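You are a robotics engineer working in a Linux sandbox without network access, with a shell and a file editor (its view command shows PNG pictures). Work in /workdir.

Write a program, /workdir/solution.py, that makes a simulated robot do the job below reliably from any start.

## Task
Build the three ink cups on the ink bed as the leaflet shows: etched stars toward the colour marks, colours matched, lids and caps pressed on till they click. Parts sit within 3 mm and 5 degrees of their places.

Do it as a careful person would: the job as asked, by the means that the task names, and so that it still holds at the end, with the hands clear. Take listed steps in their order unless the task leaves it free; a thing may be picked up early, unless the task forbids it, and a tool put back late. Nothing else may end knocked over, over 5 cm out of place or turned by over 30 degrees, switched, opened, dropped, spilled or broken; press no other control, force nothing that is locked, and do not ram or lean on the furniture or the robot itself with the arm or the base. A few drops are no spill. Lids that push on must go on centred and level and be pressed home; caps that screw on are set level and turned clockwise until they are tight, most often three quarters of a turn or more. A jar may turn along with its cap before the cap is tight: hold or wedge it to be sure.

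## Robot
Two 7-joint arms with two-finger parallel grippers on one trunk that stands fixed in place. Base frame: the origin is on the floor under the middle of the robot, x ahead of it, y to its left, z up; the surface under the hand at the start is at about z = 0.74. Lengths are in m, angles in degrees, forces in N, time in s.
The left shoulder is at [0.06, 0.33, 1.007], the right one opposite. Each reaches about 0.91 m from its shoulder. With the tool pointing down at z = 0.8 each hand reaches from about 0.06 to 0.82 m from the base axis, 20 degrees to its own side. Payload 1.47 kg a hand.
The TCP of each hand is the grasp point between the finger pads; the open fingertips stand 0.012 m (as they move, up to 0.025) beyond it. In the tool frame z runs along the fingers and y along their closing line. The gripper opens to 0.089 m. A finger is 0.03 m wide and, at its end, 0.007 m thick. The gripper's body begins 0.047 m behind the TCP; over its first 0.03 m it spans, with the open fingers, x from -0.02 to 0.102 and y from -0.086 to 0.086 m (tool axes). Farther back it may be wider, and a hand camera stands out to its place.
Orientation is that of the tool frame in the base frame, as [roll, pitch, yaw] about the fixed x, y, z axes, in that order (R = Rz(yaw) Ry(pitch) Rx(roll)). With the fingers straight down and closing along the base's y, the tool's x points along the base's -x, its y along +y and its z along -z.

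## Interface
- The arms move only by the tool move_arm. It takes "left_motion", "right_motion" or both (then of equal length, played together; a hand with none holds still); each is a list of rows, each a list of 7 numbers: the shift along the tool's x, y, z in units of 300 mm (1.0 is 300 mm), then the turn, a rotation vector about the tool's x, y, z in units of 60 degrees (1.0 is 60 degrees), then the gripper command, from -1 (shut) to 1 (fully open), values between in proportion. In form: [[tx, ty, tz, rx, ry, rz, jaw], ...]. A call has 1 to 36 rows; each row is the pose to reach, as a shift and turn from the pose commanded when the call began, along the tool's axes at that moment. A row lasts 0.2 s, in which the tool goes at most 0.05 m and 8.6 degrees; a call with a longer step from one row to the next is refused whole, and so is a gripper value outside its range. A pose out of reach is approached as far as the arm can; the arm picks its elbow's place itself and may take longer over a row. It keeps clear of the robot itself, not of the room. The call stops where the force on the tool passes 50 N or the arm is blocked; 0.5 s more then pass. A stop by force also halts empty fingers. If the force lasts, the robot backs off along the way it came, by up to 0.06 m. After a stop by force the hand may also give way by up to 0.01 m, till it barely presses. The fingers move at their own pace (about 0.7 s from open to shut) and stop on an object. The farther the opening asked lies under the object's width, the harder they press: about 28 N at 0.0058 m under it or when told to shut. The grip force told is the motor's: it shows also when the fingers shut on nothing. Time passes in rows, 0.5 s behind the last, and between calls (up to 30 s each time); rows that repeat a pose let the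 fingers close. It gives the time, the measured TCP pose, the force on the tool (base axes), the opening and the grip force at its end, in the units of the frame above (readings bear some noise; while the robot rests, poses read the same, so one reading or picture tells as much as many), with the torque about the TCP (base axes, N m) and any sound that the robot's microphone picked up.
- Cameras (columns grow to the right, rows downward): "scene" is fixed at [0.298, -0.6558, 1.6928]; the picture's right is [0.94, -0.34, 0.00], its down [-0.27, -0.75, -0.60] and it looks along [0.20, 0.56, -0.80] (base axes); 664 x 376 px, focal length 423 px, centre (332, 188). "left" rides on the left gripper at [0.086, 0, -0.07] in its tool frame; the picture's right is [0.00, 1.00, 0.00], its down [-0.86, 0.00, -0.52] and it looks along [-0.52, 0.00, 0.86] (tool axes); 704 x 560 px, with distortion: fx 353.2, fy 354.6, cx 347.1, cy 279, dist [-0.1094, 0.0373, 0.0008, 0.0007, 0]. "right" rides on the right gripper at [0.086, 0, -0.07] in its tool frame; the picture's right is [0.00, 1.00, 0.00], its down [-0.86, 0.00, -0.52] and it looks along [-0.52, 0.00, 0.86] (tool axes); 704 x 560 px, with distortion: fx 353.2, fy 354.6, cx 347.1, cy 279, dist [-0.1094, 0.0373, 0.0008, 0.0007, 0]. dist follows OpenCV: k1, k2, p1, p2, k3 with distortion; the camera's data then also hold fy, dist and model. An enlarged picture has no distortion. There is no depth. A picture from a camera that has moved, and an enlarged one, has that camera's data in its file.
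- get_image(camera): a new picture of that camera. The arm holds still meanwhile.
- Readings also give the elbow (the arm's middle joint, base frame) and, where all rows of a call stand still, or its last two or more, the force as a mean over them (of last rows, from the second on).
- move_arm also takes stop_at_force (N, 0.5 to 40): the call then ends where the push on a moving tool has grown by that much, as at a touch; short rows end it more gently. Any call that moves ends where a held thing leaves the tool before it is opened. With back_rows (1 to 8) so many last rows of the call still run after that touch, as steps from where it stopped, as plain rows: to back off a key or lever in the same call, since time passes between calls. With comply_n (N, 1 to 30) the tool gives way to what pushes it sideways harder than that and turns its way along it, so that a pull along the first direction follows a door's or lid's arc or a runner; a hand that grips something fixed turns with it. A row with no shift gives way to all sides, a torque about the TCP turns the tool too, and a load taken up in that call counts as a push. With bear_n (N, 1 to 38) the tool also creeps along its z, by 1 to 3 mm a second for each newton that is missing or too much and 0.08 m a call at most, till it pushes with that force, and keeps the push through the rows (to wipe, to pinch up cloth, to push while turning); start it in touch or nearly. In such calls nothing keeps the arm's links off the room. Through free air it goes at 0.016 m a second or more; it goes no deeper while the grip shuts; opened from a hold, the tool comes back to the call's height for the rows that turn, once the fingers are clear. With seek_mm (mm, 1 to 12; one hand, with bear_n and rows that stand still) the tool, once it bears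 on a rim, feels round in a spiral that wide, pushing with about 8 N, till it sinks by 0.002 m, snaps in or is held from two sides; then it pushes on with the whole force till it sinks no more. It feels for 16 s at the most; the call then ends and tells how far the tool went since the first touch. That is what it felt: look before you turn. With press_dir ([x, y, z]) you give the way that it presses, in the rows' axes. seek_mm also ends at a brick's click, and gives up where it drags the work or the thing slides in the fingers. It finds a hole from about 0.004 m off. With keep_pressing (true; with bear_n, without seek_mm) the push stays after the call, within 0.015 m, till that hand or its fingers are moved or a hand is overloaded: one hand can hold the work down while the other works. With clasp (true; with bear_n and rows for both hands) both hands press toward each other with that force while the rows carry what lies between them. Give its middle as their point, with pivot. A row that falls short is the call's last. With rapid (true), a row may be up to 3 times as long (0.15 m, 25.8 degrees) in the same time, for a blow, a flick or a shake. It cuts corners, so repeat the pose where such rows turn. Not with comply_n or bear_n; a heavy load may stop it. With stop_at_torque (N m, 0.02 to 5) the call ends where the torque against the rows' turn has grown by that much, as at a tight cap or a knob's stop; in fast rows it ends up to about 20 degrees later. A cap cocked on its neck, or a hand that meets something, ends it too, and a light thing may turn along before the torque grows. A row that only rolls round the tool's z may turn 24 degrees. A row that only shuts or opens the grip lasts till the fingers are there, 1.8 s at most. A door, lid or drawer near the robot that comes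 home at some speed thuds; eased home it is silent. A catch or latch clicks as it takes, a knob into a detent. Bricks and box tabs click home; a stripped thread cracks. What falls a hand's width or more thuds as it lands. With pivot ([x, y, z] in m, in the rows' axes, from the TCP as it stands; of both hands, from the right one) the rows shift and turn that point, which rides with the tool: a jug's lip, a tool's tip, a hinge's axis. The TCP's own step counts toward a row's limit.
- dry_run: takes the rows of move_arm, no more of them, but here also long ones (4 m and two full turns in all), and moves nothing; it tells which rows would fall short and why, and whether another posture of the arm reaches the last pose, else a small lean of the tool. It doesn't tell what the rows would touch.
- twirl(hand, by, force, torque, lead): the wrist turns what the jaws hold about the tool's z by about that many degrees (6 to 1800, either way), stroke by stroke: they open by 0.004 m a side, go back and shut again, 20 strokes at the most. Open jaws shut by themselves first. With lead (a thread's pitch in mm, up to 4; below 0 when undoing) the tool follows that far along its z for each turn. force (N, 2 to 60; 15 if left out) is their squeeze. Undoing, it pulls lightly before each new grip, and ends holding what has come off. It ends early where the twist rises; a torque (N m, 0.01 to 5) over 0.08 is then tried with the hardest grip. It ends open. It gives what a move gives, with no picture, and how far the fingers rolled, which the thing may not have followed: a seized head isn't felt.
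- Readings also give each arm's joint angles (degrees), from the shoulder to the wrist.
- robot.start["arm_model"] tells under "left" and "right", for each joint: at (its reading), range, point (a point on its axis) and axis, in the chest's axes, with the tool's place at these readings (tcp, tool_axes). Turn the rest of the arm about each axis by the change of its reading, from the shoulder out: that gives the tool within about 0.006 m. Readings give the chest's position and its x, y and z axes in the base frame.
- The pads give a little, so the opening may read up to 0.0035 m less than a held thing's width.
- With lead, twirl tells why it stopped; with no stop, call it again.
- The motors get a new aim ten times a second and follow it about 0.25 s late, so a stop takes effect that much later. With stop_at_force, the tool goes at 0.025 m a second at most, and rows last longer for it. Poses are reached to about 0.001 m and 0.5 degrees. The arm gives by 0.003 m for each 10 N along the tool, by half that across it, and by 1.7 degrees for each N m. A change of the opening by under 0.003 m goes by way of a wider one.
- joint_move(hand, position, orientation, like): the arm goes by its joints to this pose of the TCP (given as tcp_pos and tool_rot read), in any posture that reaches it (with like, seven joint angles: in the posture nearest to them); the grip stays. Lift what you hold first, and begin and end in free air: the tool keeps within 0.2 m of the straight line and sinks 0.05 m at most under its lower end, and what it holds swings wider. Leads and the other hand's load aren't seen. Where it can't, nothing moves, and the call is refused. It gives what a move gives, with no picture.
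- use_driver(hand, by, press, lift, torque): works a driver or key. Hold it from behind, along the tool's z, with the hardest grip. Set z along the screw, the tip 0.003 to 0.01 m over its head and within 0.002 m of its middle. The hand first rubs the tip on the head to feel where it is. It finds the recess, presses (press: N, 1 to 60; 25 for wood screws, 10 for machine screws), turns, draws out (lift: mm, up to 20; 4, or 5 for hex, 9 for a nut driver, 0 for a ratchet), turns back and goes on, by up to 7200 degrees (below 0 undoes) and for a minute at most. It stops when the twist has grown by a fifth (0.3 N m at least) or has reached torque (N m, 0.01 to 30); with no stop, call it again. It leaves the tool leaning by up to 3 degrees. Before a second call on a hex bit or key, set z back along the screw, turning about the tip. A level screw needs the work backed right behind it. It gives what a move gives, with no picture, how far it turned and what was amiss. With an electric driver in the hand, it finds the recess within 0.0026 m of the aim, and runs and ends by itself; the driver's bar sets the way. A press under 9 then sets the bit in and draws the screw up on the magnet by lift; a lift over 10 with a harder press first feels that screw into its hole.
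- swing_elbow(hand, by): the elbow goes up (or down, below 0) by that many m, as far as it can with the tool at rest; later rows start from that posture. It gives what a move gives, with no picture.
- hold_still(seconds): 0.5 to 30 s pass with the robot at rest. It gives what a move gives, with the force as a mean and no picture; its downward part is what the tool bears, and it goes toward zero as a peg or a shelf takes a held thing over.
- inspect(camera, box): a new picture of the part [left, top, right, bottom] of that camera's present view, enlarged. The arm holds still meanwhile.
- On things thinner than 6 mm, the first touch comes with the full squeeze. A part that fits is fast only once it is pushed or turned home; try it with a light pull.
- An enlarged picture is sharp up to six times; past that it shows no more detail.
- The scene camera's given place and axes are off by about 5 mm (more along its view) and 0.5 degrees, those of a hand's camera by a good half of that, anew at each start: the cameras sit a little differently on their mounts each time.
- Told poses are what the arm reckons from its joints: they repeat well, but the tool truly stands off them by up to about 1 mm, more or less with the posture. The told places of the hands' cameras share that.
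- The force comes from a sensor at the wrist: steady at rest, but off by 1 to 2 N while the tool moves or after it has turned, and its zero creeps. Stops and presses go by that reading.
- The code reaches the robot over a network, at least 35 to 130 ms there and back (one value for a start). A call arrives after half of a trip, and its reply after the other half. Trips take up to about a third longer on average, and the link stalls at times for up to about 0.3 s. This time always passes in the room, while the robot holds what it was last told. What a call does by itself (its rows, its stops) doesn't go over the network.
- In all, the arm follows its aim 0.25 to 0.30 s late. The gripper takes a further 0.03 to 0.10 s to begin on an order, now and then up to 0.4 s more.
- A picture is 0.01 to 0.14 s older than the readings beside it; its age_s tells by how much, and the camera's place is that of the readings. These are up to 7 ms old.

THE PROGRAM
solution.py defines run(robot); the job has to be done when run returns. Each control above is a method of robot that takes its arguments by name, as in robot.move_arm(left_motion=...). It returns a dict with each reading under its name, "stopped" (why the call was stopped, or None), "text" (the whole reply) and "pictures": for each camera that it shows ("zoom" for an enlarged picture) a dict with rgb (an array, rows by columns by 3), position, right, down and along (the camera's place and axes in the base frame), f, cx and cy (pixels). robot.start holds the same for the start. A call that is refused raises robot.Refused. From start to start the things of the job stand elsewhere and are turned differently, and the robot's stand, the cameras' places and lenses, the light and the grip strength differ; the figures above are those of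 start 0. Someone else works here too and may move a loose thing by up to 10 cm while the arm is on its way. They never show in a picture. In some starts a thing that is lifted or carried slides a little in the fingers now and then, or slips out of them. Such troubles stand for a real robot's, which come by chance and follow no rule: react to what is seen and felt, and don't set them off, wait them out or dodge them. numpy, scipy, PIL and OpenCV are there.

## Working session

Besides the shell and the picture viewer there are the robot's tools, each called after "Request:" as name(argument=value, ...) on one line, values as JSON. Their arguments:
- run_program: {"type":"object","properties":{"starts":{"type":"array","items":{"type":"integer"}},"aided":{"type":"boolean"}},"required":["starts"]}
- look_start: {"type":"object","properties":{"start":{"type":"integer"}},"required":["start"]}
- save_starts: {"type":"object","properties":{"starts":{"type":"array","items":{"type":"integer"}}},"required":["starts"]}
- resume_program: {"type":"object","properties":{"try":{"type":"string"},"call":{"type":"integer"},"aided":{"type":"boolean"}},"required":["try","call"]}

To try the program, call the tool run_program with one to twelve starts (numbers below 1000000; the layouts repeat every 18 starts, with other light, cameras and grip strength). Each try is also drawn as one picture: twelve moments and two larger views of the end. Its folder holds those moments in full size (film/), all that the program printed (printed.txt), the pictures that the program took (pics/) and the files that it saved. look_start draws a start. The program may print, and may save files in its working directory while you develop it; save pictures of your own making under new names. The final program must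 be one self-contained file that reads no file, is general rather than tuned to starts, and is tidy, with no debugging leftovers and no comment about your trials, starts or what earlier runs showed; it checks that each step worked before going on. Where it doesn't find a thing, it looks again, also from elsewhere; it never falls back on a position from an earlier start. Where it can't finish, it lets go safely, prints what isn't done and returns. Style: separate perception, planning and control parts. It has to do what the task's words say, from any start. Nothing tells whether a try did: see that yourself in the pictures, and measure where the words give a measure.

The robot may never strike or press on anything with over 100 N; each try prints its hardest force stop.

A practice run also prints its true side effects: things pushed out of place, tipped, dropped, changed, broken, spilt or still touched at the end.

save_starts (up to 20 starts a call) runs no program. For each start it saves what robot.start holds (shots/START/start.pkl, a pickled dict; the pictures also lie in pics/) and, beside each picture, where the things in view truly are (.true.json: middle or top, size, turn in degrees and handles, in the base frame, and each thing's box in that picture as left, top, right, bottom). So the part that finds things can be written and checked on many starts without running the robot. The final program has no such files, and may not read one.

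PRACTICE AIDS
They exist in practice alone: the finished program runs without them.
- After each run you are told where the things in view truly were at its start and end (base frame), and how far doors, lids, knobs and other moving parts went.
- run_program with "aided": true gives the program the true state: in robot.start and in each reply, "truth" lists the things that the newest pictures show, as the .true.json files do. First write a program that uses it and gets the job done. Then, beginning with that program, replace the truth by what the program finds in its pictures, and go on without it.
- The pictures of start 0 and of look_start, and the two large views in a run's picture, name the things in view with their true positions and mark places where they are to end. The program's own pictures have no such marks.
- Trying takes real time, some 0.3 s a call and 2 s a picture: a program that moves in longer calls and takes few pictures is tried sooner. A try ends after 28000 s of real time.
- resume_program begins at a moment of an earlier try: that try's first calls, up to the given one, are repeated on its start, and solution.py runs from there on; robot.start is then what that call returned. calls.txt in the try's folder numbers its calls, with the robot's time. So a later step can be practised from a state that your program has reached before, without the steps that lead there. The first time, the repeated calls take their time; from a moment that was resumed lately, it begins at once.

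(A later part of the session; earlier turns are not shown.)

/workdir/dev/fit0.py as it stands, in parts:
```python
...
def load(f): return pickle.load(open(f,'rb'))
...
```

View /tmp/m1.png

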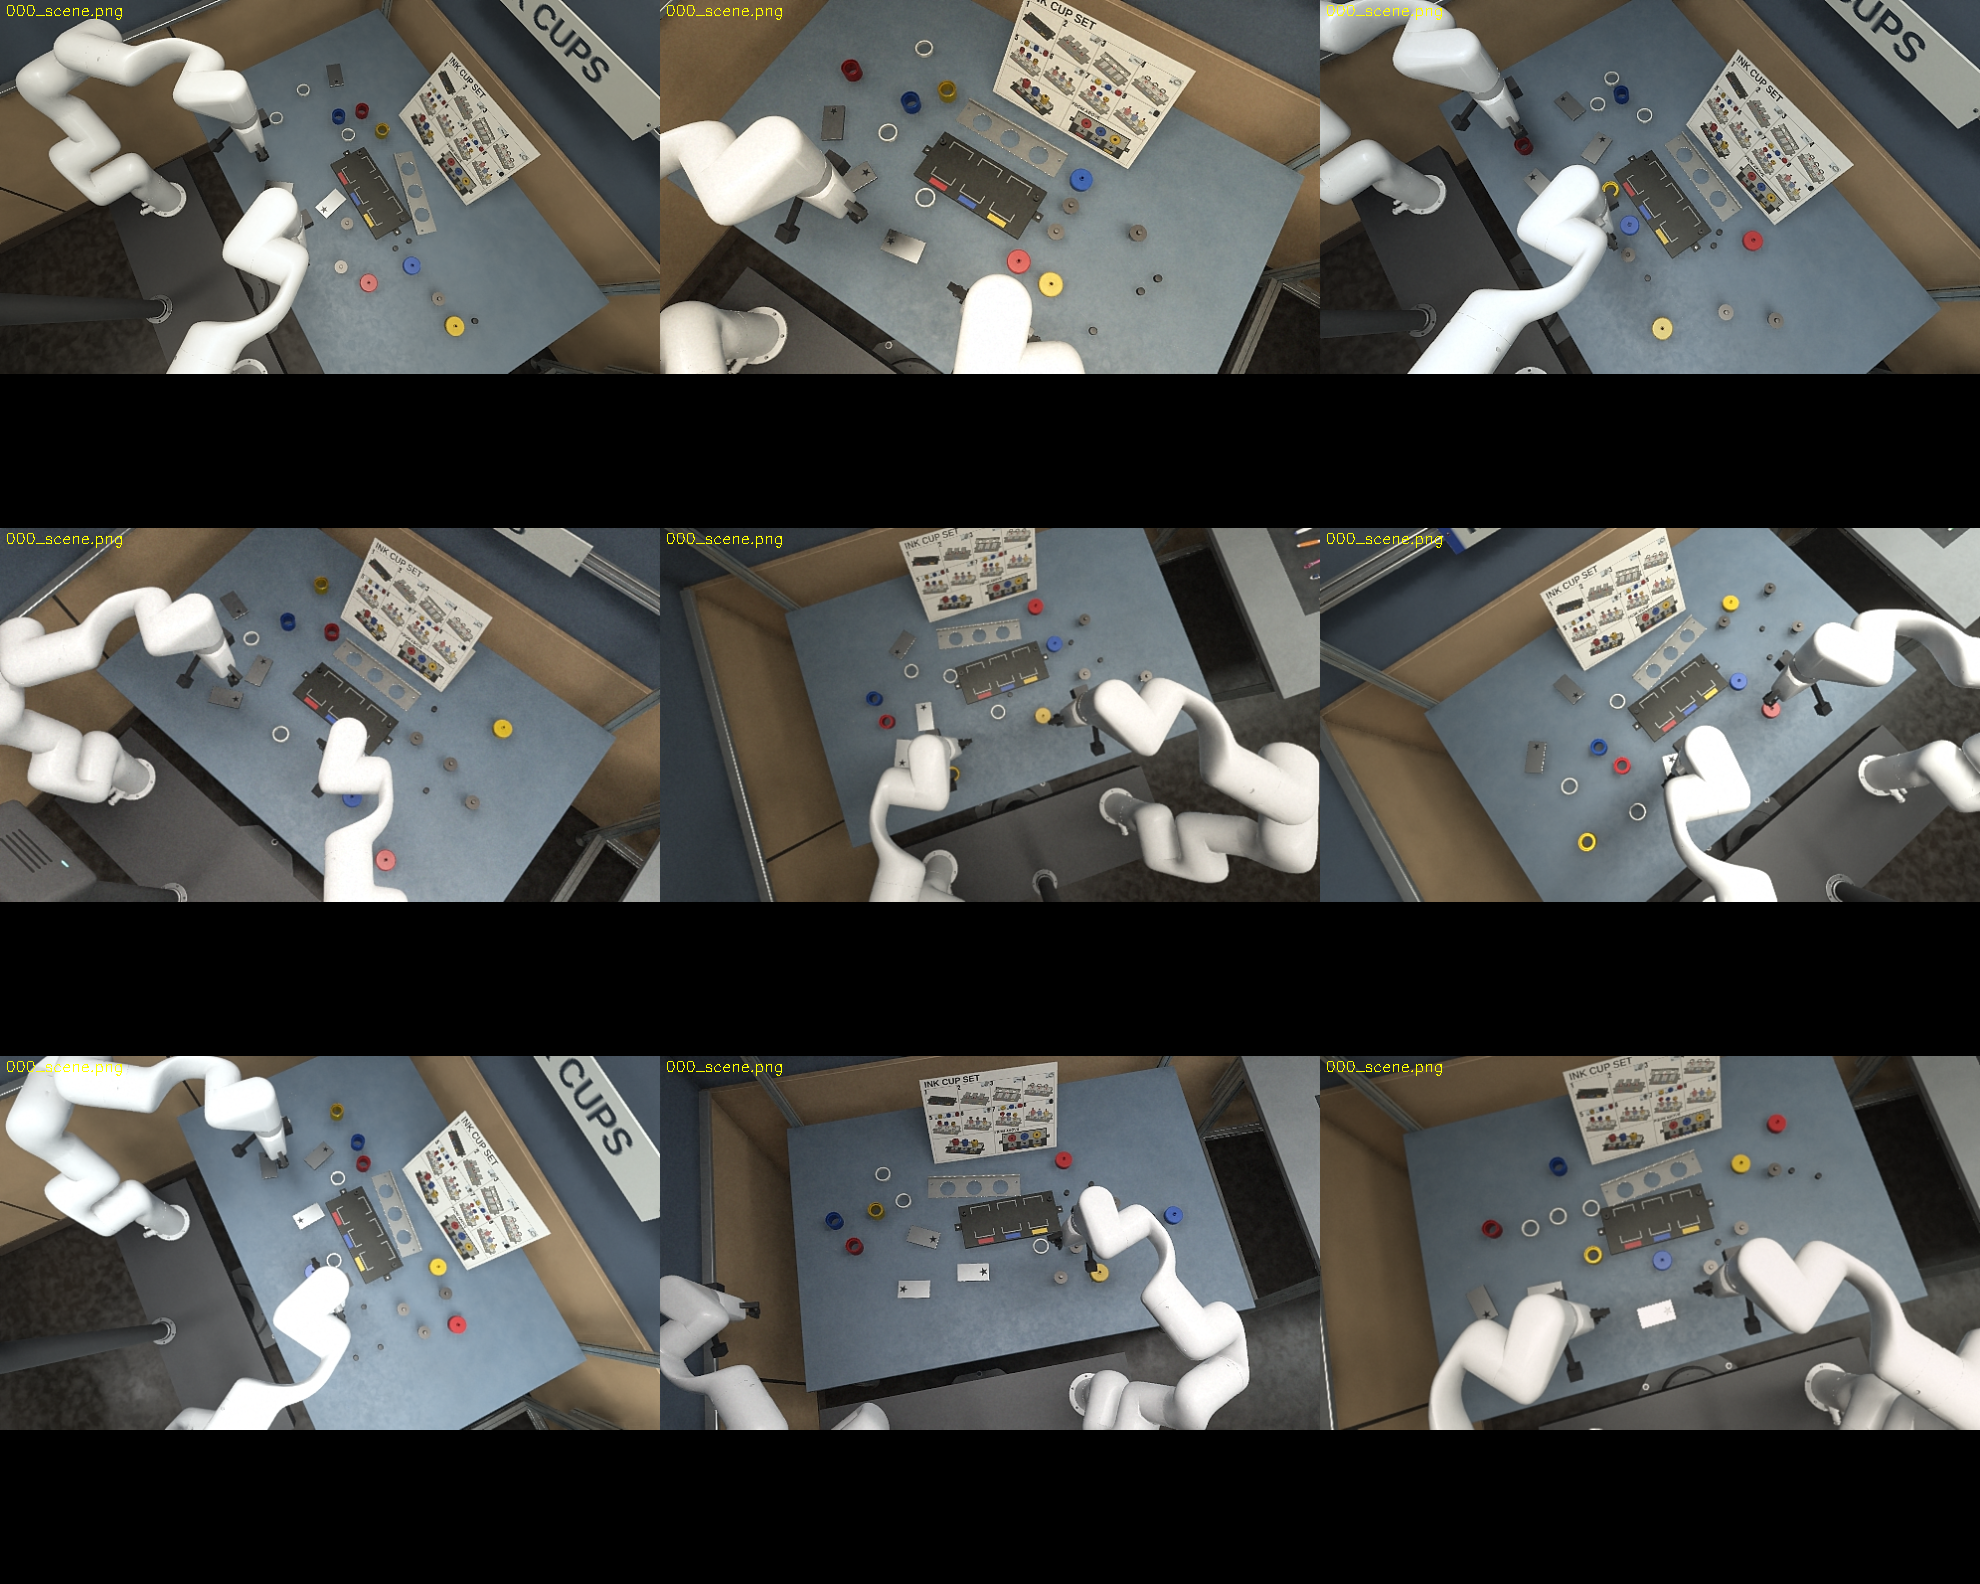

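```bash
cd /workdir; python3 - <<'E'
import pickle,numpy as np
for s in range(18):
    d=pickle.load(open(f'shots/{s}/start.pkl','rb'))
    print(s,*[(d[h+'_tcp_pos'],d[h+'_tool_rot'],d[h+'_joint angles']) for h in('left','right')], d['chest position'])
E
cat runs/006_start0/printed.txt | head -40; sed -n '50,100p' runs/006_start0/solution.py;  cat runs/007_start0/printed.txt | head -60; sed -n '50,100p' runs/007_start0/solution.py
```

```text
0 ([0.4276, 0.1773, 1.0106], [-180.0, 0.0, 180.0], [38.9, -15.8, -14.6, 125.5, -4.2, 69.8, -153.7]) ([0.4462, -0.1229, 1.0254], [-180.0, 0.0, 180.0], [42.5, -8.0, -13.4, 115.8, -2.0, 72.0, -150.2]) [0.0002, -0.0002, 1.0071]
1 ([0.4138, 0.206, 1.0524], [179.9, 0.0, -180.0], [84.1, -35.5, -49.0, 121.7, -26.2, 84.0, -136.1]) ([0.3819, -0.0878, 1.092], [180.0, 0.0, -180.0], [46.5, -14.7, -8.1, 111.5, -2.1, 83.0, -141.1]) [-0.0, 0.0001, 1.0071]
2 ([0.4066, 0.2208, 1.063], [-179.9, 0.1, -179.9], [37.0, -23.6, -15.8, 123.2, -6.3, 79.5, -156.3]) ([0.3675, -0.1349, 1.0745], [180.0, 0.0, 180.0], [60.9, -24.5, -22.6, 121.0, -9.3, 82.0, -138.6]) [-0.0, -0.0001, 1.007]
3 ([0.3937, 0.2421, 1.0436], [180.0, 0.0, -180.0], [35.9, -27.5, -16.9, 129.2, -7.9, 77.4, -157.5]) ([0.3745, -0.1138, 1.0712], [180.0, 0.0, -180.0], [47.7, -19.2, -11.0, 118.8, -3.7, 80.2, -142.1]) [0.0002, -0.0001, 1.0071]
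4 ([0.4299, 0.1711, 1.0136], [-180.0, 0.0, -180.0], [39.1, -14.8, -14.3, 124.2, -3.9, 70.3, -153.4]) ([0.4215, -0.1915, 1.0517], [180.0, 0.1, -180.0], [81.9, -30.0, -48.2, 120.3, -22.2, 81.4, -138.7]) [0.0, -0.0001, 1.0072]
5 ([0.4091, 0.2166, 1.0337], [-180.0, 0.1, 180.0], [82.6, -38.1, -49.2, 125.8, -28.1, 82.2, -135.6]) ([0.4477, -0.1156, 1.0134], [180.0, 0.0, -180.0], [35.9, -6.6, -6.7, 116.5, -0.8, 70.1, -150.4]) [0.0001, -0.0001, 1.0069]
6 ([0.4155, 0.2043, 1.0825], [-180.0, 0.1, 179.9], [85.4, -34.5, -48.1, 116.4, -25.1, 88.5, -136.6]) ([0.4489, -0.1118, 1.0042], [179.9, 0.0, 180.0], [29.8, -5.8, -0.5, 117.2, 0.0, 68.6, -150.7]) [0.0, 0.0001, 1.0069]
7 ([0.4084, 0.2181, 1.1006], [180.0, 0.0, -180.0], [53.1, -24.8, -27.1, 115.9, -11.1, 86.4, -151.2]) ([0.433, -0.1633, 1.01], [179.9, 0.0, -180.0], [82.9, -22.5, -51.1, 123.1, -18.2, 72.3, -140.4]) [0.0002, -0.0, 1.0069]
8 ([0.4699, 0.2537, 1.0041], [180.0, 0.1, -179.9], [86.8, -31.4, -63.5, 121.4, -28.8, 75.7, -145.2]) ([0.4337, -0.1611, 1.0394], [180.0, 0.0, -179.9], [82.9, -22.3, -49.6, 118.5, -17.3, 77.0, -140.6]) [-0.0, -0.0, 1.007]
9 ([0.436, 0.1543, 0.9923], [-180.0, 0.0, 180.0], [39.5, -11.6, -13.4, 124.7, -2.9, 66.6, -152.5]) ([0.4144, -0.2054, 1.0781], [-179.8, -0.1, 180.0], [79.8, -31.8, -45.3, 117.5, -22.2, 86.5, -139.3]) [-0.0001, -0.0002, 1.0072]
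10 ([0.3633, 0.1453, 1.0928], [-180.0, 0.0, -180.0], [61.3, -26.2, -22.9, 119.1, -9.9, 85.4, -138.6]) ([0.4848, -0.2346, 0.9933], [179.8, 0.0, -179.8], [75.8, -15.0, -58.1, 120.4, -13.5, 68.2, -156.5]) [0.0001, -0.0001, 1.007]
11 ([0.4338, 0.1609, 1.0185], [180.0, 0.0, -179.9], [39.5, -13.3, -13.8, 122.0, -3.4, 71.0, -152.7]) ([0.4388, -0.1462, 1.0194], [179.8, 0.0, 180.0], [83.4, -18.6, -50.9, 119.7, -14.9, 72.8, -141.5]) [0.0001, 0.0, 1.0071]
12 ([0.4216, 0.1912, 1.0793], [-180.0, 0.0, -179.9], [38.3, -18.3, -14.4, 116.4, -4.5, 81.4, -154.7]) ([0.4408, -0.1407, 1.0158], [-180.0, 0.0, 180.0], [83.4, -16.8, -51.0, 119.3, -13.7, 72.0, -142.1]) [0.0, -0.0001, 1.0069]
13 ([0.4845, 0.2907, 1.003], [-180.0, 0.0, -179.9], [77.3, -23.9, -62.7, 120.4, -22.2, 72.4, -156.2]) ([0.4437, -0.1321, 1.0326], [179.9, 0.0, -180.0], [54.8, -10.2, -25.4, 116.0, -4.5, 73.3, -148.9]) [-0.0001, 0.0, 1.0067]
14 ([0.4271, 0.1781, 1.0025], [180.0, 0.0, -179.9], [38.7, -15.6, -14.7, 126.7, -4.2, 68.5, -153.8]) ([0.4233, -0.1879, 1.0153], [180.0, 0.0, 180.0], [81.2, -28.5, -49.9, 125.3, -22.2, 75.1, -139.0]) [0.0, -0.0, 1.0071]
15 ([0.4038, 0.5344, 1.0891], [-179.9, -0.1, 180.0], [-29.3, -15.0, -1.2, 112.5, -0.3, 82.7, 149.5]) ([0.4501, -0.3331, 1.0496], [-179.9, -0.1, -179.9], [63.1, -30.4, -50.2, 119.9, -23.2, 81.6, -159.3]) [0.0, 0.0, 1.007]
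16 ([0.3947, 0.2419, 1.1007], [180.0, 0.0, 180.0], [43.3, -27.6, -21.2, 119.0, -9.7, 86.9, -155.2]) ([0.3788, -0.1, 1.0792], [-180.0, 0.0, 180.0], [47.7, -16.9, -10.1, 115.5, -2.9, 81.1, -141.5]) [-0.0, 0.0002, 1.0072]
17 ([0.3872, 0.2532, 1.0932], [180.0, 0.1, 180.0], [83.1, -46.5, -43.9, 119.9, -30.5, 96.2, -134.1]) ([0.3823, -0.0835, 1.09], [179.9, 0.0, -180.0], [46.7, -14.2, -8.0, 111.4, -1.9, 82.6, -140.9]) [0.0001, 0.0, 1.0069]
cal right [581.5   5.6 918.5] [170.2  -0.    0. ] F [ 0.1  0.3 -0.2] T [-0.05, 0.04, -0.01] w 0.0888 0.1 q [43.5, 32.5, -14.6, 81.3, 8.5, 67.3, -142.3] None []
   err [-0.72 -1.71  1.38  0.2  -0.    0.  ]
cal right [616.7  20.2 873.1] [129.9   0.1  -0.2] F [ 0.1  0.2 -0.3] T [-0.03, 0.01, 0.0] w 0.0888 0.0 q [44.3, 43.8, -18.8, 71.2, 14.1, 67.0, -104.9] None []
   err [-0.47  0.95 -1.22 -0.1   0.1  -0.2 ]
cal right [635.4  25.7 875. ] [89.6 -0.1 -0. ] F [-0.1 -0.1 -0.5] T [0.01, 0.0, -0.01] w 0.0888 0.0 q [46.1, 50.4, -25.7, 61.4, 20.5, 72.3, -67.1] None []
   err [ 0.4  -0.04  0.68 -0.4  -0.1  -0.  ]
cal right [635.4 -21.6 914.3] [90.4 24.8  0. ] F [ 0.1  0.2 -0.1] T [-0.01, 0.01, 0.0] w 0.0888 0.1 q [34.6, 33.1, -17.5, 85.4, 38.7, 59.6, -89.1] None []
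   err [ 0.4   0.99 -0.43  0.4  -0.2   0.  ]
cal right [631.8  -5.5 877.5] [44.9 15.3  0.1] F [ 0.4  0.3 -0.2] T [-0.05, 0.05, -0.03] w 0.0888 0.1 q [53.8, 35.5, -31.4, 92.4, 31.4, 45.1, -35.6] None []
   err [-0.49 -0.79  0.03 -0.1   0.3   0.1 ]
cal right [604.1 -14.1 932.1] [20.2 29.7 -0.1] F [-0.1  0.2 -0.1] T [-0.03, -0.02, -0.02] w 0.0888 0.0 q [76.8, 23.8, -48.1, 113.3, 25.9, 22.8, -5.9] None []
   err [ 1.   -0.49 -0.23  0.2  -0.3  -0.1 ]
cal right [598.6 -62.1 832.6] [-0.2 30.3 -0.1] F [ 0.1  0.4 -0.2] T [-0.06, 0.01, -0.04] w 0.0888 0.1 q [78.8, 36.7, -49.0, 119.6, 34.6, 12.4, 9.6] None []
   err [-0.47 -0.1   0.25 -0.2   0.3  -0.1 ]
cal right [586.4  57.6 825.6] [-0.3 40.   0.2] F [ 0.5  0.6 -0.2] T [-0.08, 0.04, -0.07] w 0.0888 0.0 q [91.4, 53.0, -54.1, 109.2, 34.5, 11.3, 27.9] None []
   err [ 0.04 -0.4   0.65 -0.3   0.    0.2 ]
cal right [625.4 -50.7 857.8] [ 0.5 14.7  0.1] F [ 0.2  0.8 -0.4] T [-0.09, 0.02, -0.05] w 0.0888 0.0 q [68.0, 39.5, -47.9, 99.3, 31.9, 42.4, 8.3] None []
   err [-0.21  1.3  -0.46  0.5  -0.3   0.1 ]
cal right [622.7 -25.2 876.8] [-30.4  20.2  -0. ] F [ 0.4  0.  -0.8] T [-0.03, 0.03, -0.02] w 0.0888 0.1 q [78.2, 49.5, -59.9, 91.5, 30.1, 51.5, 46.2] None []
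   err [ 0.17 -0.4   0.13 -0.4   0.2  -0.  ]
cal right [645.3 -87.3 874.2] [-69.7  -0.2  -0.1] F [ 0.4  0.4 -0.5] T [-0.07, 0.07, -0.01] w 0.0888 0.1 q [58.1, 50.8, -55.4, 78.0, 42.2, 72.8, 70.2] None []
   err [ 0.81  0.77 -0.12  0.3  -0.2  -0.1 ]
cal left [582.2 -11.  917.2] [-169.9    0.2   -0.2] F [ 0.1  0.1 -0.2] T [-0.02, 0.01, 0.0] w 0.0888 0.1 q [41.1, 33.3, -10.9, 79.8, 6.4, 67.9, -140.4] None []
   err [-0.02  0.31  0.08  0.1   0.2  -0.2 ]
cal left [616.3 -24.4 874. ] [-130.3   -0.3    0.3] F [ 0.  -0.3 -0.3] T [0.06, 0.0, 0.0] w 0.0888 0.1 q [43.9, 44.0, -17.6, 70.7, 12.9, 66.9, -104.4] None []
   err [-0.87 -1.15 -0.32 -0.3  -0.3   0.3 ]
cal left [635.6 -29.2 873.7] [-89.9  -0.    0. ] F [-0.1 -0.3 -0.7] T [0.05, -0.01, -0.01] w 0.0888 0.0 q [45.6, 50.7, -24.6, 60.8, 19.8, 72.2, -66.8] None []
   err [ 0.6   0.54 -0.62  0.1  -0.    0.  ]
cal left [634.6  18.6 914.1] [-89.9  25.1   0.1] F [ 0.   0.  -0.9] T [-0.03, 0.0, 0.0] w 0.0888 0.0 q [34.1, 32.8, -16.3, 85.9, 38.4, 58.7, -88.3] None []
   err [-0.4   0.01 -0.63  0.1   0.1   0.1 ]
cal left [633.    1.  878.7] [-45.1  14.7  -0.3] F [-0.2 -0.5 -1. ] T [0.06, -0.05, 0.0] w 0.0888 0.1 q [53.1, 36.2, -30.7, 90.6, 30.7, 46.5, -34.8] None []
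   err [ 0.71  0.29  1.23 -0.1  -0.3  -0.3 ]
cal left [601.9   9.1 931. ] [-19.7  30.   -0. ] F [-0.5 -0.3 -1.5] T [0.03, -0.15, 0.02] w 0.0888 0.0 q [77.1, 23.9, -47.8, 113.4, 25.2, 22.2, -4.4] None []
   err [-1.2  -0.51 -1.33  0.3  -0.   -0.  ]
cal left [600.3  58.5 832.9] [-0.3 30.1  0.1] F [-0.5 -0.3 -1.3] T [0.06, -0.12, 0.02] w 0.0888 0.0 q [77.3, 36.1, -47.5, 119.0, 31.8, 12.4, 11.3] None []
   err [ 1.23  0.5   0.55 -0.3   0.1   0.1 ]
cal left [586.3 -60.9 824.9] [ 0.2 39.7 -0.2] F [-0.6 -0.4 -1.3] T [0.07, -0.18, 0.02] w 0.0888 0.0 q [91.2, 53.1, -53.8, 108.5, 34.2, 11.8, 28.1] None []
   err [-0.06  1.1  -0.05  0.2  -0.3  -0.2 ]
cal left [625.   46.2 857.3] [-0.3 15.4  0.1] F [-0.2 -0.5 -0.9] T [0.1, -0.05, 0.01] w 0.0888 0.0 q [67.7, 39.1, -46.6, 99.4, 30.1, 41.1, 10.1] None []
   err [-0.61 -1.8  -0.96 -0.3   0.4   0.1 ]
def run(robot):
    np.set_printoptions(suppress=True, linewidth=200)
    R = Arm(robot, 'right'); L = Arm(robot, 'left')
    bed=np.array([0.635,-0.002,0.756])
    for A in (L,R): A.go([0.38,0.36*A.side,1.0])
    for A in (R,L):
        s=-A.side; k=0
        for az,tilt,dist,dy in ((170,0,0.27,0),(130,0,0.22,0),(90,0,0.22,0),(90,25,0.26,0),(45,15,0.22,0),(20,30,0.28,0),(0,30,0.18,-0.06),(0,40,0.18,0.06),(0,15,0.2,-0.05),(-30,20,0.22,-0.03),(-70,0,0.22,-0.06)):
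            g=A.aim(bed+[0,dy*s,0],az*s,tilt,dist); A.go(g); A.say('cal'); print('   err',np.round((A.pose-g)*[1000,1000,1000,1,1,1],2))
            A.shot('cal_%s_%d'%(A.h,k)); A.shot('calz_%s_%d'%(A.h,k),[140,110,560,446]); k+=1
        A.go([0.38,0.36*A.side,1.0,0,0,0])
    # touch the table
    for jaw in (1,0.5,0.25,0,-0.5,-1):
        R.go([0.42,-0.42,0.79,0,0,0],jaw=jaw); R.grip(jaw); R.go([0.42,-0.42,0.77]); R.say('pre')
        R.go([0.42,-0.42,0.745],step=0.002,stop_at_force=3); R.say('touch')
    R.go([0.42,-0.42,0.8]); R.go([0.38,-0.36,1.0])
    # small steps
    for d in (0.0003,0.0003,0.0003,-0.0003,-0.0003,-0.0003):
        R.go(R.p+[d,d,d]); R.say('small')
    # look at the other hand
    L.go([0.5,0.1,0.9,0,0,0])
    R.go(R.aim([0.5,0.1,0.98],-90,-40,0.3)); R.say('look')
    for az in (0,-90):
        L.go([0.5,0.1,0.9,az,0,0])
        for jaw in (1,0.3,-0.5,-1):
            L.grip(jaw); L.say('g'); p=R.shot('grip_%d_%d'%(az,jaw*10)); p['other']=L.pose; p['w']=L.w; keep('grip_%d_%d'%(az,jaw*10),p)
long       cmd [660. -50. 880.] err [ 0.7 -0.2  0.1  0.   0.2  0. ] q [57.3, 36.0, -36.2, 96.0, 17.6, 36.6, 17.2] 8.5 None
still      cmd [660. -50. 880.] err [ 0.   0.2  0.1  0.2  0.2 -0. ] q [57.4, 36.0, -36.3, 96.1, 17.8, 36.6, 17.0] 9.6 None
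still      cmd [660. -50. 880.] err [ 0.   0.2  0.1  0.2  0.2 -0. ] q [57.4, 36.0, -36.3, 96.1, 17.8, 36.6, 17.0] 10.8 None
still      cmd [660. -50. 880.] err [ 0.   0.2  0.1  0.2  0.2 -0. ] q [57.4, 36.0, -36.3, 96.1, 17.8, 36.6, 17.0] 12.0 None
held       cmd [660. -50. 880.] err [ 0.   0.2  0.1  0.2  0.2 -0. ] q [57.4, 36.0, -36.3, 96.1, 17.8, 36.6, 17.0] 15.3 None
x+.3       cmd [660.3 -50.  880. ] err [-0.3  0.2  0.1  0.2  0.2 -0. ] q [57.4, 36.0, -36.3, 96.1, 17.8, 36.6, 17.0] 16.1 None
x+.3       cmd [660.6 -50.  880. ] err [ 0.5 -0.1  0.4  0.1  0.2 -0. ] q [57.2, 36.2, -36.3, 95.9, 17.8, 36.7, 16.9] 16.9 None
x+.3       cmd [660.9 -50.  880. ] err [ 0.1  0.1  0.2  0.2  0.2 -0. ] q [57.3, 36.2, -36.3, 95.9, 17.8, 36.7, 16.9] 17.7 None
x+.3       cmd [661.2 -50.  880. ] err [-0.2  0.1  0.3  0.2  0.2 -0. ] q [57.3, 36.2, -36.3, 95.9, 17.8, 36.7, 16.9] 18.5 None
x+.3       cmd [661.5 -50.  880. ] err [-0.5  0.1  0.3  0.2  0.2 -0. ] q [57.3, 36.2, -36.3, 95.9, 17.8, 36.7, 16.9] 19.3 None
x+.3       cmd [661.8 -50.  880. ] err [ 0.1 -0.4  0.1  0.1  0.2 -0. ] q [57.1, 36.3, -36.2, 95.7, 17.9, 36.8, 16.9] 20.1 None
x+.3       cmd [662.1 -50.  880. ] err [-0.3 -0.4  0.   0.2  0.2 -0. ] q [57.1, 36.3, -36.2, 95.7, 17.9, 36.7, 16.9] 20.9 None
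x+.3       cmd [662.4 -50.  880. ] err [-0.5 -0.4  0.1  0.2  0.2 -0. ] q [57.1, 36.3, -36.2, 95.7, 17.9, 36.7, 16.9] 21.6 None
y+.3       cmd [662.4 -49.7 880. ] err [ 0.   0.5  0.1  0.2  0.2 -0. ] q [57.1, 36.4, -36.2, 95.5, 17.9, 36.8, 16.9] 22.4 None
y+.3       cmd [662.4 -49.4 880. ] err [ 0.   0.2  0.   0.2  0.2 -0. ] q [57.1, 36.4, -36.2, 95.5, 17.9, 36.8, 16.9] 23.2 None
y+.3       cmd [662.4 -49.1 880. ] err [ 0.  -0.1  0.1  0.2  0.2 -0. ] q [57.1, 36.4, -36.2, 95.5, 17.9, 36.8, 16.9] 24.0 None
y+.3       cmd [662.4 -48.8 880. ] err [ 0.2  0.3  0.1  0.2  0.2 -0. ] q [57.0, 36.5, -36.1, 95.2, 17.9, 36.9, 17.0] 24.8 None
y+.3       cmd [662.4 -48.5 880. ] err [ 0.2 -0.   0.   0.2  0.2 -0. ] q [57.0, 36.5, -36.1, 95.2, 17.9, 36.9, 17.0] 25.6 None
y+.3       cmd [662.4 -48.2 880. ] err [ 0.2 -0.3  0.1  0.2  0.2 -0. ] q [57.0, 36.5, -36.1, 95.2, 17.9, 36.9, 17.0] 26.4 None
y+.3       cmd [662.4 -47.9 880. ] err [ 0.2 -0.6  0.1  0.2  0.2 -0. ] q [57.1, 36.5, -36.1, 95.2, 17.9, 36.9, 17.0] 27.2 None
y+.3       cmd [662.4 -47.6 880. ] err [ 0.5  0.1  0.   0.2  0.2 -0. ] q [57.0, 36.7, -36.1, 95.0, 17.9, 37.0, 17.1] 27.9 None
az+.15     cmd [662.4 -47.6 880. ] err [ 0.5  -0.    0.    0.05  0.2  -0.  ] q [57.0, 36.7, -36.1, 95.0, 17.9, 37.0, 17.1] 28.7 None
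az+.15     cmd [662.4 -47.6 880. ] err [ 0.5 -0.   0.  -0.1  0.2 -0. ] q [57.0, 36.7, -36.1, 95.0, 17.9, 37.0, 17.1] 29.5 None
az+.15     cmd [662.4 -47.6 880. ] err [ 0.5  -0.    0.   -0.25  0.2  -0.  ] q [57.0, 36.7, -36.1, 95.0, 17.9, 37.0, 17.1] 30.3 None
az+.15     cmd [662.4 -47.6 880. ] err [ 0.5 -0.1 -0.1  0.   0.2  0. ] q [56.8, 36.5, -35.9, 95.1, 17.9, 36.9, 16.5] 31.1 None
az+.15     cmd [662.4 -47.6 880. ] err [ 0.5  -0.    0.   -0.05  0.2   0.  ] q [56.8, 36.5, -35.9, 95.1, 17.9, 36.9, 16.5] 31.9 None
az+.15     cmd [662.4 -47.6 880. ] err [ 0.5 -0.   0.  -0.2  0.2  0. ] q [56.8, 36.5, -35.9, 95.1, 17.9, 36.9, 16.5] 32.7 None
az+.15     cmd [662.4 -47.6 880. ] err [ 0.5  -0.1  -0.1   0.15  0.2  -0.1 ] q [56.6, 36.4, -35.6, 95.2, 18.0, 36.8, 15.9] 33.5 None
az+.15     cmd [662.4 -47.6 880. ] err [ 0.5 -0.1  0.   0.   0.2 -0. ] q [56.6, 36.4, -35.6, 95.2, 18.0, 36.8, 15.9] 34.3 None
z1.5       cmd [662.4 -47.6 881.5] err [ 0.3 -0.2  0.2  0.   0.2 -0. ] q [56.7, 36.3, -35.7, 95.2, 17.9, 36.9, 16.0] 35.1 None
z-1.5      cmd [662.4 -47.6 880. ] err [ 0.5 -0.   0.   0.   0.2 -0. ] q [56.6, 36.4, -35.6, 95.2, 17.9, 36.7, 15.9] 35.9 None
z2         cmd [662.4 -47.6 882. ] err [ 0.4 -0.2 -0.1  0.   0.2 -0. ] q [56.7, 36.2, -35.7, 95.2, 17.8, 36.9, 16.0] 36.6 None
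z-2        cmd [662.4 -47.6 880. ] err [ 0.5 -0.2 -0.2  0.   0.2 -0. ] q [56.6, 36.4, -35.6, 95.2, 17.9, 36.7, 15.9] 37.4 None
z3         cmd [662.4 -47.6 883. ] err [ 0.4 -0.1 -0.2 -0.1  0.2 -0. ] q [56.7, 36.1, -35.7, 95.1, 17.7, 37.0, 16.0] 38.2 None
z-3        cmd [662.4 -47.6 880. ] err [-0.3  0.3 -0.3  0.   0.2 -0. ] q [56.7, 36.3, -35.5, 95.4, 17.8, 36.6, 16.1] 39.0 None
z5         cmd [662.4 -47.6 885. ] err [-0.3  0.2 -0.1 -0.1  0.2 -0. ] q [56.8, 35.9, -35.8, 95.2, 17.5, 37.2, 16.2] 39.8 None
z-5        cmd [662.4 -47.6 880. ] err [ 0.   0.2  0.4 -0.   0.2 -0.1] q [56.6, 36.2, -35.5, 95.3, 17.7, 36.8, 16.1] 40.6 None
z10        cmd [662.4 -47.6 890. ] err [-0.2  0.1  0.1 -0.1  0.1 -0. ] q [56.8, 35.4, -35.9, 94.9, 17.1, 37.9, 16.4] 41.4 None
z-10       cmd [662.4 -47.6 880. ] err [ 0.1 -0.3  0.2 -0.1  0.2 -0.1] q [56.4, 36.2, -35.3, 95.4, 17.5, 36.7, 16.2] 42.2 None
z20        cmd [662.4 -47.6 900. ] err [ 0.4 -0.6 -0.3 -0.   0.2 -0.1] q [56.8, 34.6, -36.1, 94.5, 16.4, 39.0, 16.7] 43.1 None
z-20       cmd [662.4 -47.6 880. ] err [ 0.6  0.1  0.6 -0.1  0.2 -0. ] q [56.1, 36.2, -35.0, 95.2, 17.2, 36.7, 16.4] 43.9 None
z40        cmd [662.4 -47.6 920. ] err [ 0.  -0.1  0.5  0.   0.2 -0. ] q [56.9, 33.0, -36.4, 93.1, 14.9, 41.5, 17.4] 44.8 None
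z-40       cmd [662.4 -47.6 880. ] err [ 0.   0.2  0.1  0.   0.1 -0.1] q [55.7, 35.9, -34.3, 95.3, 16.5, 36.6, 16.8] 45.8 None
z3 rep     cmd [662.4 -47.6 883. ] err [ 0.1  0.3  0.2  0.   0.2 -0. ] q [55.8, 35.6, -34.5, 95.2, 16.3, 36.9, 16.9] 47.1 None
z-3 rep    cmd [662.4 -47.6 880. ] err [ 0.3 -0.1  0.3 -0.   0.2 -0.1] q [56.8, 36.4, -35.8, 95.3, 18.1, 36.8, 15.9] 48.5 None
z10 rep    cmd [662.4 -47.6 890. ] err [-0.1 -0.2  0.5 -0.1  0.2 -0. ] q [57.0, 35.5, -36.2, 94.9, 17.4, 37.9, 16.2] 49.9 None
z-10 rep   cmd [662.4 -47.6 880. ] err [ 0.4 -0.3  0.2  0.   0.2 -0. ] q [56.6, 36.3, -35.6, 95.3, 17.9, 36.8, 16.0] 51.3 None
z10 /5     cmd [662.4 -47.6 890. ] err [ 0.2 -0.   0.5 -0.1  0.2 -0. ] q [56.9, 35.4, -36.0, 94.9, 17.3, 37.9, 16.3] 52.9 None
z-10 /5    cmd [662.4 -47.6 880. ] err [ 0.5  0.1  0.1  0.   0.2 -0. ] q [56.5, 36.3, -35.4, 95.2, 17.7, 36.7, 16.1] 54.5 None
z10 /5     cmd [662.4 -47.6 890. ] err [ 0.2 -0.1  0.1 -0.1  0.2 -0. ] q [56.7, 35.4, -35.8, 94.9, 17.1, 37.8, 16.3] 56.1 None
z-10 /5    cmd [662.4 -47.6 880. ] err [-0.2  0.1  0.3 -0.   0.2 -0.1] q [56.5, 36.2, -35.3, 95.4, 17.5, 36.7, 16.2] 57.7 None
z-10 saf   cmd [662.4 -47.6 870. ] err [-0.2  0.5  0.5 -0.   0.2 -0.1] q [56.1, 37.0, -34.7, 95.7, 17.9, 35.5, 16.1] 59.3 None
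z10 saf    cmd [662.4 -47.6 880. ] err [ 0.2 -0.1  0.6 -0.1  0.2 -0. ] q [56.3, 36.1, -35.1, 95.3, 17.4, 36.7, 16.3] 60.9 None
z-10 saf   cmd [662.4 -47.6 870. ] err [ 0.4  0.3  0.2  0.   0.2 -0. ] q [55.9, 36.9, -34.5, 95.7, 17.8, 35.5, 16.2] 62.4 None
z10 saf    cmd [662.4 -47.6 880. ] err [-0.3  0.2  0.2 -0.1  0.2 -0. ] q [56.2, 36.1, -35.0, 95.5, 17.2, 36.6, 16.4] 64.0 None
x5         cmd [667.4 -47.6 880. ] err [-0.2  0.1  0.7  0.   0.2 -0. ] q [55.4, 36.8, -34.6, 94.1, 17.4, 37.1, 16.2] 64.8 None
x-5        cmd [662.4 -47.6 880. ] err [ 0.1 -0.1 -0.4 -0.1  0.1 -0.1] q [56.1, 36.1, -34.9, 95.4, 17.1, 36.6, 16.5] 65.6 None
x5         cmd [667.4 -47.6 880. ] err [ 0.2  0.2  0.6  0.   0.2 -0. ] q [55.3, 36.8, -34.5, 94.0, 17.3, 37.1, 16.2] 66.4 None
x-5        cmd [662.4 -47.6 880. ] err [-0.2  0.2 -0.1  0.   0.2 -0. ] q [56.1, 36.1, -34.8, 95.4, 17.0, 36.5, 16.5] 67.2 None
y5         cmd [662.4 -42.6 880. ] err [-0.5  0.6 -0.2 -0.   0.2 -0.1] q [56.3, 36.5, -34.7, 94.7, 16.9, 36.9, 17.1] 68.0 None
class Exact:
    def __init__(s,A):
        s.A=A; s.p=A.p.copy(); s.R=A.R.copy()
    def rows(s,poses,tag='',**kw):
        A=s.A
        rows=[list(s.R.T@(q[:3]-s.p)/0.3)+list(Rotation.from_matrix(s.R.T@attitude(*q[3:])).as_rotvec(degrees=True)/60)+[A.jaw] for q in poses]
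        rep=A.r.move_arm(**{A.h+'_motion':rows},**kw); A.pose=np.array(poses[-1]); A.read(rep)
        s.p=np.array(poses[-1][:3]); s.R=attitude(*poses[-1][3:]); s.q=np.array(poses[-1])
        print('%-10s'%tag,'cmd',np.round(s.q[:3]*1000,1),'err',np.round((A.pose-s.q)*[1000,1000,1000,1,1,1],2),'q',rep[A.h+'_joint angles'],rep['clock'],rep['stopped'])
    def line(s,g,n,tag='',rep=0,**kw):
        a=s.q; g=np.array(g,float)
        s.rows([a+(g-a)*k/n for k in range(1,n+1)]+[g]*rep,tag,**kw)
def run(robot):
    np.set_printoptions(suppress=True, linewidth=200)
    R = Arm(robot, 'right'); L = Arm(robot, 'left')
    L.go([0.38,0.36,1.0])
    E=Exact(R); E.q=R.pose.copy()
    E.line([0.66,-0.05,0.88,0,20,0],30,'long')
    for i in range(3): E.line(E.q,3,'still')
    robot.hold_still(seconds=2); E.line(E.q,1,'held')
    mm=np.array([.001,.001,.001,1,1,1])
    for i in range(8): E.line(E.q+mm*[0.3,0,0,0,0,0],1,'x+.3')
    for i in range(8): E.line(E.q+mm*[0,0.3,0,0,0,0],1,'y+.3')
    for i in range(8): E.line(E.q+mm*[0,0,0,0.15,0,0],1,'az+.15')
    for d in (1.5,-1.5,2,-2,3,-3,5,-5,10,-10,20,-20,40,-40): E.line(E.q+mm*[0,0,d,0,0,0],1,'z%g'%d)
    for d in (3,-3,10,-10): E.line(E.q+mm*[0,0,d,0,0,0],1,'z%g rep'%d,rep=3)
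    for d in (10,-10,10,-10): E.line(E.q+mm*[0,0,d,0,0,0],5,'z%g /5'%d)
    for d in (-10,10,-10,10): E.line(E.q+mm*[0,0,d,0,0,0],5,'z%g saf'%d,stop_at_force=5)
    for d in (5,-5,5,-5): E.line(E.q+mm*[d,0,0,0,0,0],1,'x%g'%d)
    for d in (5,-5,5,-5): E.line(E.q+mm*[0,d,0,0,0,0],1,'y%g'%d)
```

```bash
mkdir -p /workdir/dev && cd /workdir && cat > dev/arm0.py <<'E'
import numpy as np, cv2, pickle, time
from scipy.spatial.transform import Rotation
np.set_printoptions(suppress=True, linewidth=200, precision=2)
FLIP = np.diag([1., -1., -1.])
def attitude(az, tilt=0., roll=0.):
    return Rotation.from_euler('ZXY', [az, roll, -tilt], degrees=True).as_matrix() @ FLIP
CAM = np.array([86, 0, -70.]); ALONG = np.array([-0.517, 0, 0.856])
def ext(w): return 25.0 - 55 + np.sqrt(55**2 - ((w - 18) / 2) ** 2)
def stretch(side, q):
    z = attitude(*q[3:])[:, 2]; d = np.array([60, 330 * side, 1007]) - (np.array(q[:3]) - 247 * z)
    h = d @ z; return np.hypot(np.linalg.norm(d - h * z) - 76, h)
class Arm:
    def __init__(s, robot, hand):
        s.r, s.h = robot, hand
        s.side = 1 if hand == 'left' else -1
        p = np.array(robot.start[hand + '_tcp_pos']) * 1000
        az = np.degrees(np.arctan2(p[1] - 330 * s.side, p[0] - 60)) + s.side * robot.start[hand + '_joint angles'][6]
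        s.cmd = np.array([0, 0, 0, az, 0, 0]); s.jaw = 1.0
        s.read(robot.start); s.cmd = s.pose.copy(); s.truth = robot.start.get('truth')
    def read(s, rep):
        s.rep = rep
        s.p = np.array(rep[s.h + '_tcp_pos']) * 1000; s.R = Rotation.from_euler('xyz', rep[s.h + '_tool_rot'], degrees=True).as_matrix()
        a, r, t = Rotation.from_matrix(s.R @ FLIP).as_euler('ZXY', degrees=True)
        a += 360 * round((s.cmd[3] - a) / 360)
        s.pose = np.r_[s.p, a, -t, r]
        s.F = np.array(rep[s.h + '_contact_force']); s.w = rep[s.h + '_grip_width'] * 1000
    def go(s, *goals, w=None, step=45, turn=8, still=0, free=True, **kw):
        if w is not None: s.jaw = float(np.clip(w / 44.4 - 1, -1, 1))
        path = []; a = s.cmd
        for g in goals:
            g = np.r_[g, a[len(g):]]
            n = int(max(1, np.ceil(np.linalg.norm((g - a)[:3]) / step), np.ceil(np.linalg.norm((g - a)[3:]) / turn)))
            path += [a + (g - a) * k / n for k in range(1, n + 1)]; a = g
        path += [a] * still
        while path:
            part, path = path[:36], path[36:]; R = attitude(*s.cmd[3:]); a = s.cmd
            rows = [list(R.T @ (q[:3] - a[:3]) / 300) + list(Rotation.from_matrix(R.T @ attitude(*q[3:])).as_rotvec(degrees=True) / 60) + [s.jaw] for q in part]
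            s.cmd = part[-1]
            if 'press_dir' in kw: kw['press_dir'] = list(R.T @ np.array([0, 0, -1.]))
            t0 = s.rep['clock']; rep = s.r.move_arm(**{s.h + '_motion': rows}, **kw)
            s.read(rep); s.dev = s.pose - s.cmd; s.dt = rep['clock'] - t0
            if rep['stopped']:
                d = (s.cmd - a)[:3]; k = (s.p - a[:3]) @ d / max(d @ d, 1e-9); s.cmd = a + (s.cmd - a) * k; break
            elif np.linalg.norm(s.p - s.cmd[:3]) > 6 or 'bear_n' in kw: s.cmd = s.pose.copy()
            elif free: s.cmd = s.cmd + s.dev * [.5, .5, .5, .3, .3, .3]
        return rep
    def up(s, dz, **kw): return s.go(s.cmd + [0, 0, dz, 0, 0, 0], **kw)
    def grip(s, w): return s.go(s.cmd, w=w, free=False)
    def aim(s, P, az, tilt, dist, roll=0):
        R = attitude(az, tilt, roll)
        return np.r_[np.array(P) - R @ (CAM + dist * ALONG), az, tilt, roll]
    def shot(s, name, box=None, cam=None):
        cam = cam or s.h
        rep = s.r.get_image(camera=cam) if box is None else s.r.inspect(camera=cam, box=box)
        pic = rep['pictures'][cam if box is None else 'zoom']; s.truth = rep.get('truth')
        pic['rep'] = {k: v for k, v in s.rep.items() if k not in ('pictures', 'truth')}; pic['hand'] = s.h; pic['box'] = box; pic['truth'] = s.truth; pic['keys'] = list(rep)
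        pickle.dump(pic, open(name + '.pkl', 'wb')); return pic
    def thing(s, name, near):
        T = s.truth['things'] if isinstance(s.truth, dict) else s.truth
        return min((t for t in T if t['name'] == name), key=lambda t: np.linalg.norm(np.array(t['centre'][:2]) * 1000 - near[:2]))
    def say(s, tag=''):
        extra = [l[:300] for l in s.rep['text'].split('\n') if not l.startswith(('left_', 'right_', 'chest', 'clock')) and 'joints allow' not in l and not l.startswith('stopped in row')]
        print(tag, s.h[0], np.round(s.pose, 1), 'dev', np.round(s.dev[:3], 1), 'F', s.F, 'w %.1f' % s.w, 'dt %.1f' % s.dt, 'STOP' if s.rep['stopped'] else '', extra or '', [k for k in s.rep if not k.startswith(('left', 'right', 'chest', 'clock', 'text', 'stopped', 'truth', 'pictures'))] or '')
def grasp(c, base, tip, w, az, tilt):
    R = attitude(az, tilt); s = np.sin(np.radians(tilt)); rise = min(2.5, 15 * s); k = 15 - rise / max(s, 1e-6) if s > 0 else 0
    return np.r_[np.array([c[0], c[1], base + tip + rise]) - R @ [-k, 0, ext(w)], az, tilt, 0]
E
cat dev/arm0.py > solution.py; cat >> solution.py <<'E'
def run(robot):
    R = Arm(robot, 'right'); L = Arm(robot, 'left')
    for A in (L, R): A.go([400, 360 * A.side, 1000, A.cmd[3] / 2], [380, 380 * A.side, 980, 0, 10, 0])
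    for A in (L, R):
        s = A.side
        for k, (x, y, az, tilt) in enumerate(((420, 420, 0, 31), (420, 130, 0, 31), (600, 130, 0, 31), (780, 130, 0, 31), (780, 420, 0, 31), (600, 420, 0, 31), (600, 480, 80, 48))):
            q = np.r_[np.array([x, y * s, 1060]) - attitude(az * s, tilt) @ CAM, az * s, tilt, 0]
            A.go(q); A.say('view'); p = A.shot('s_%s_%d' % (A.h, k))
        A.go([380, 380 * s, 980, 0, 10, 0])
    print(p['keys'])
E
```

```text
(no output)
```

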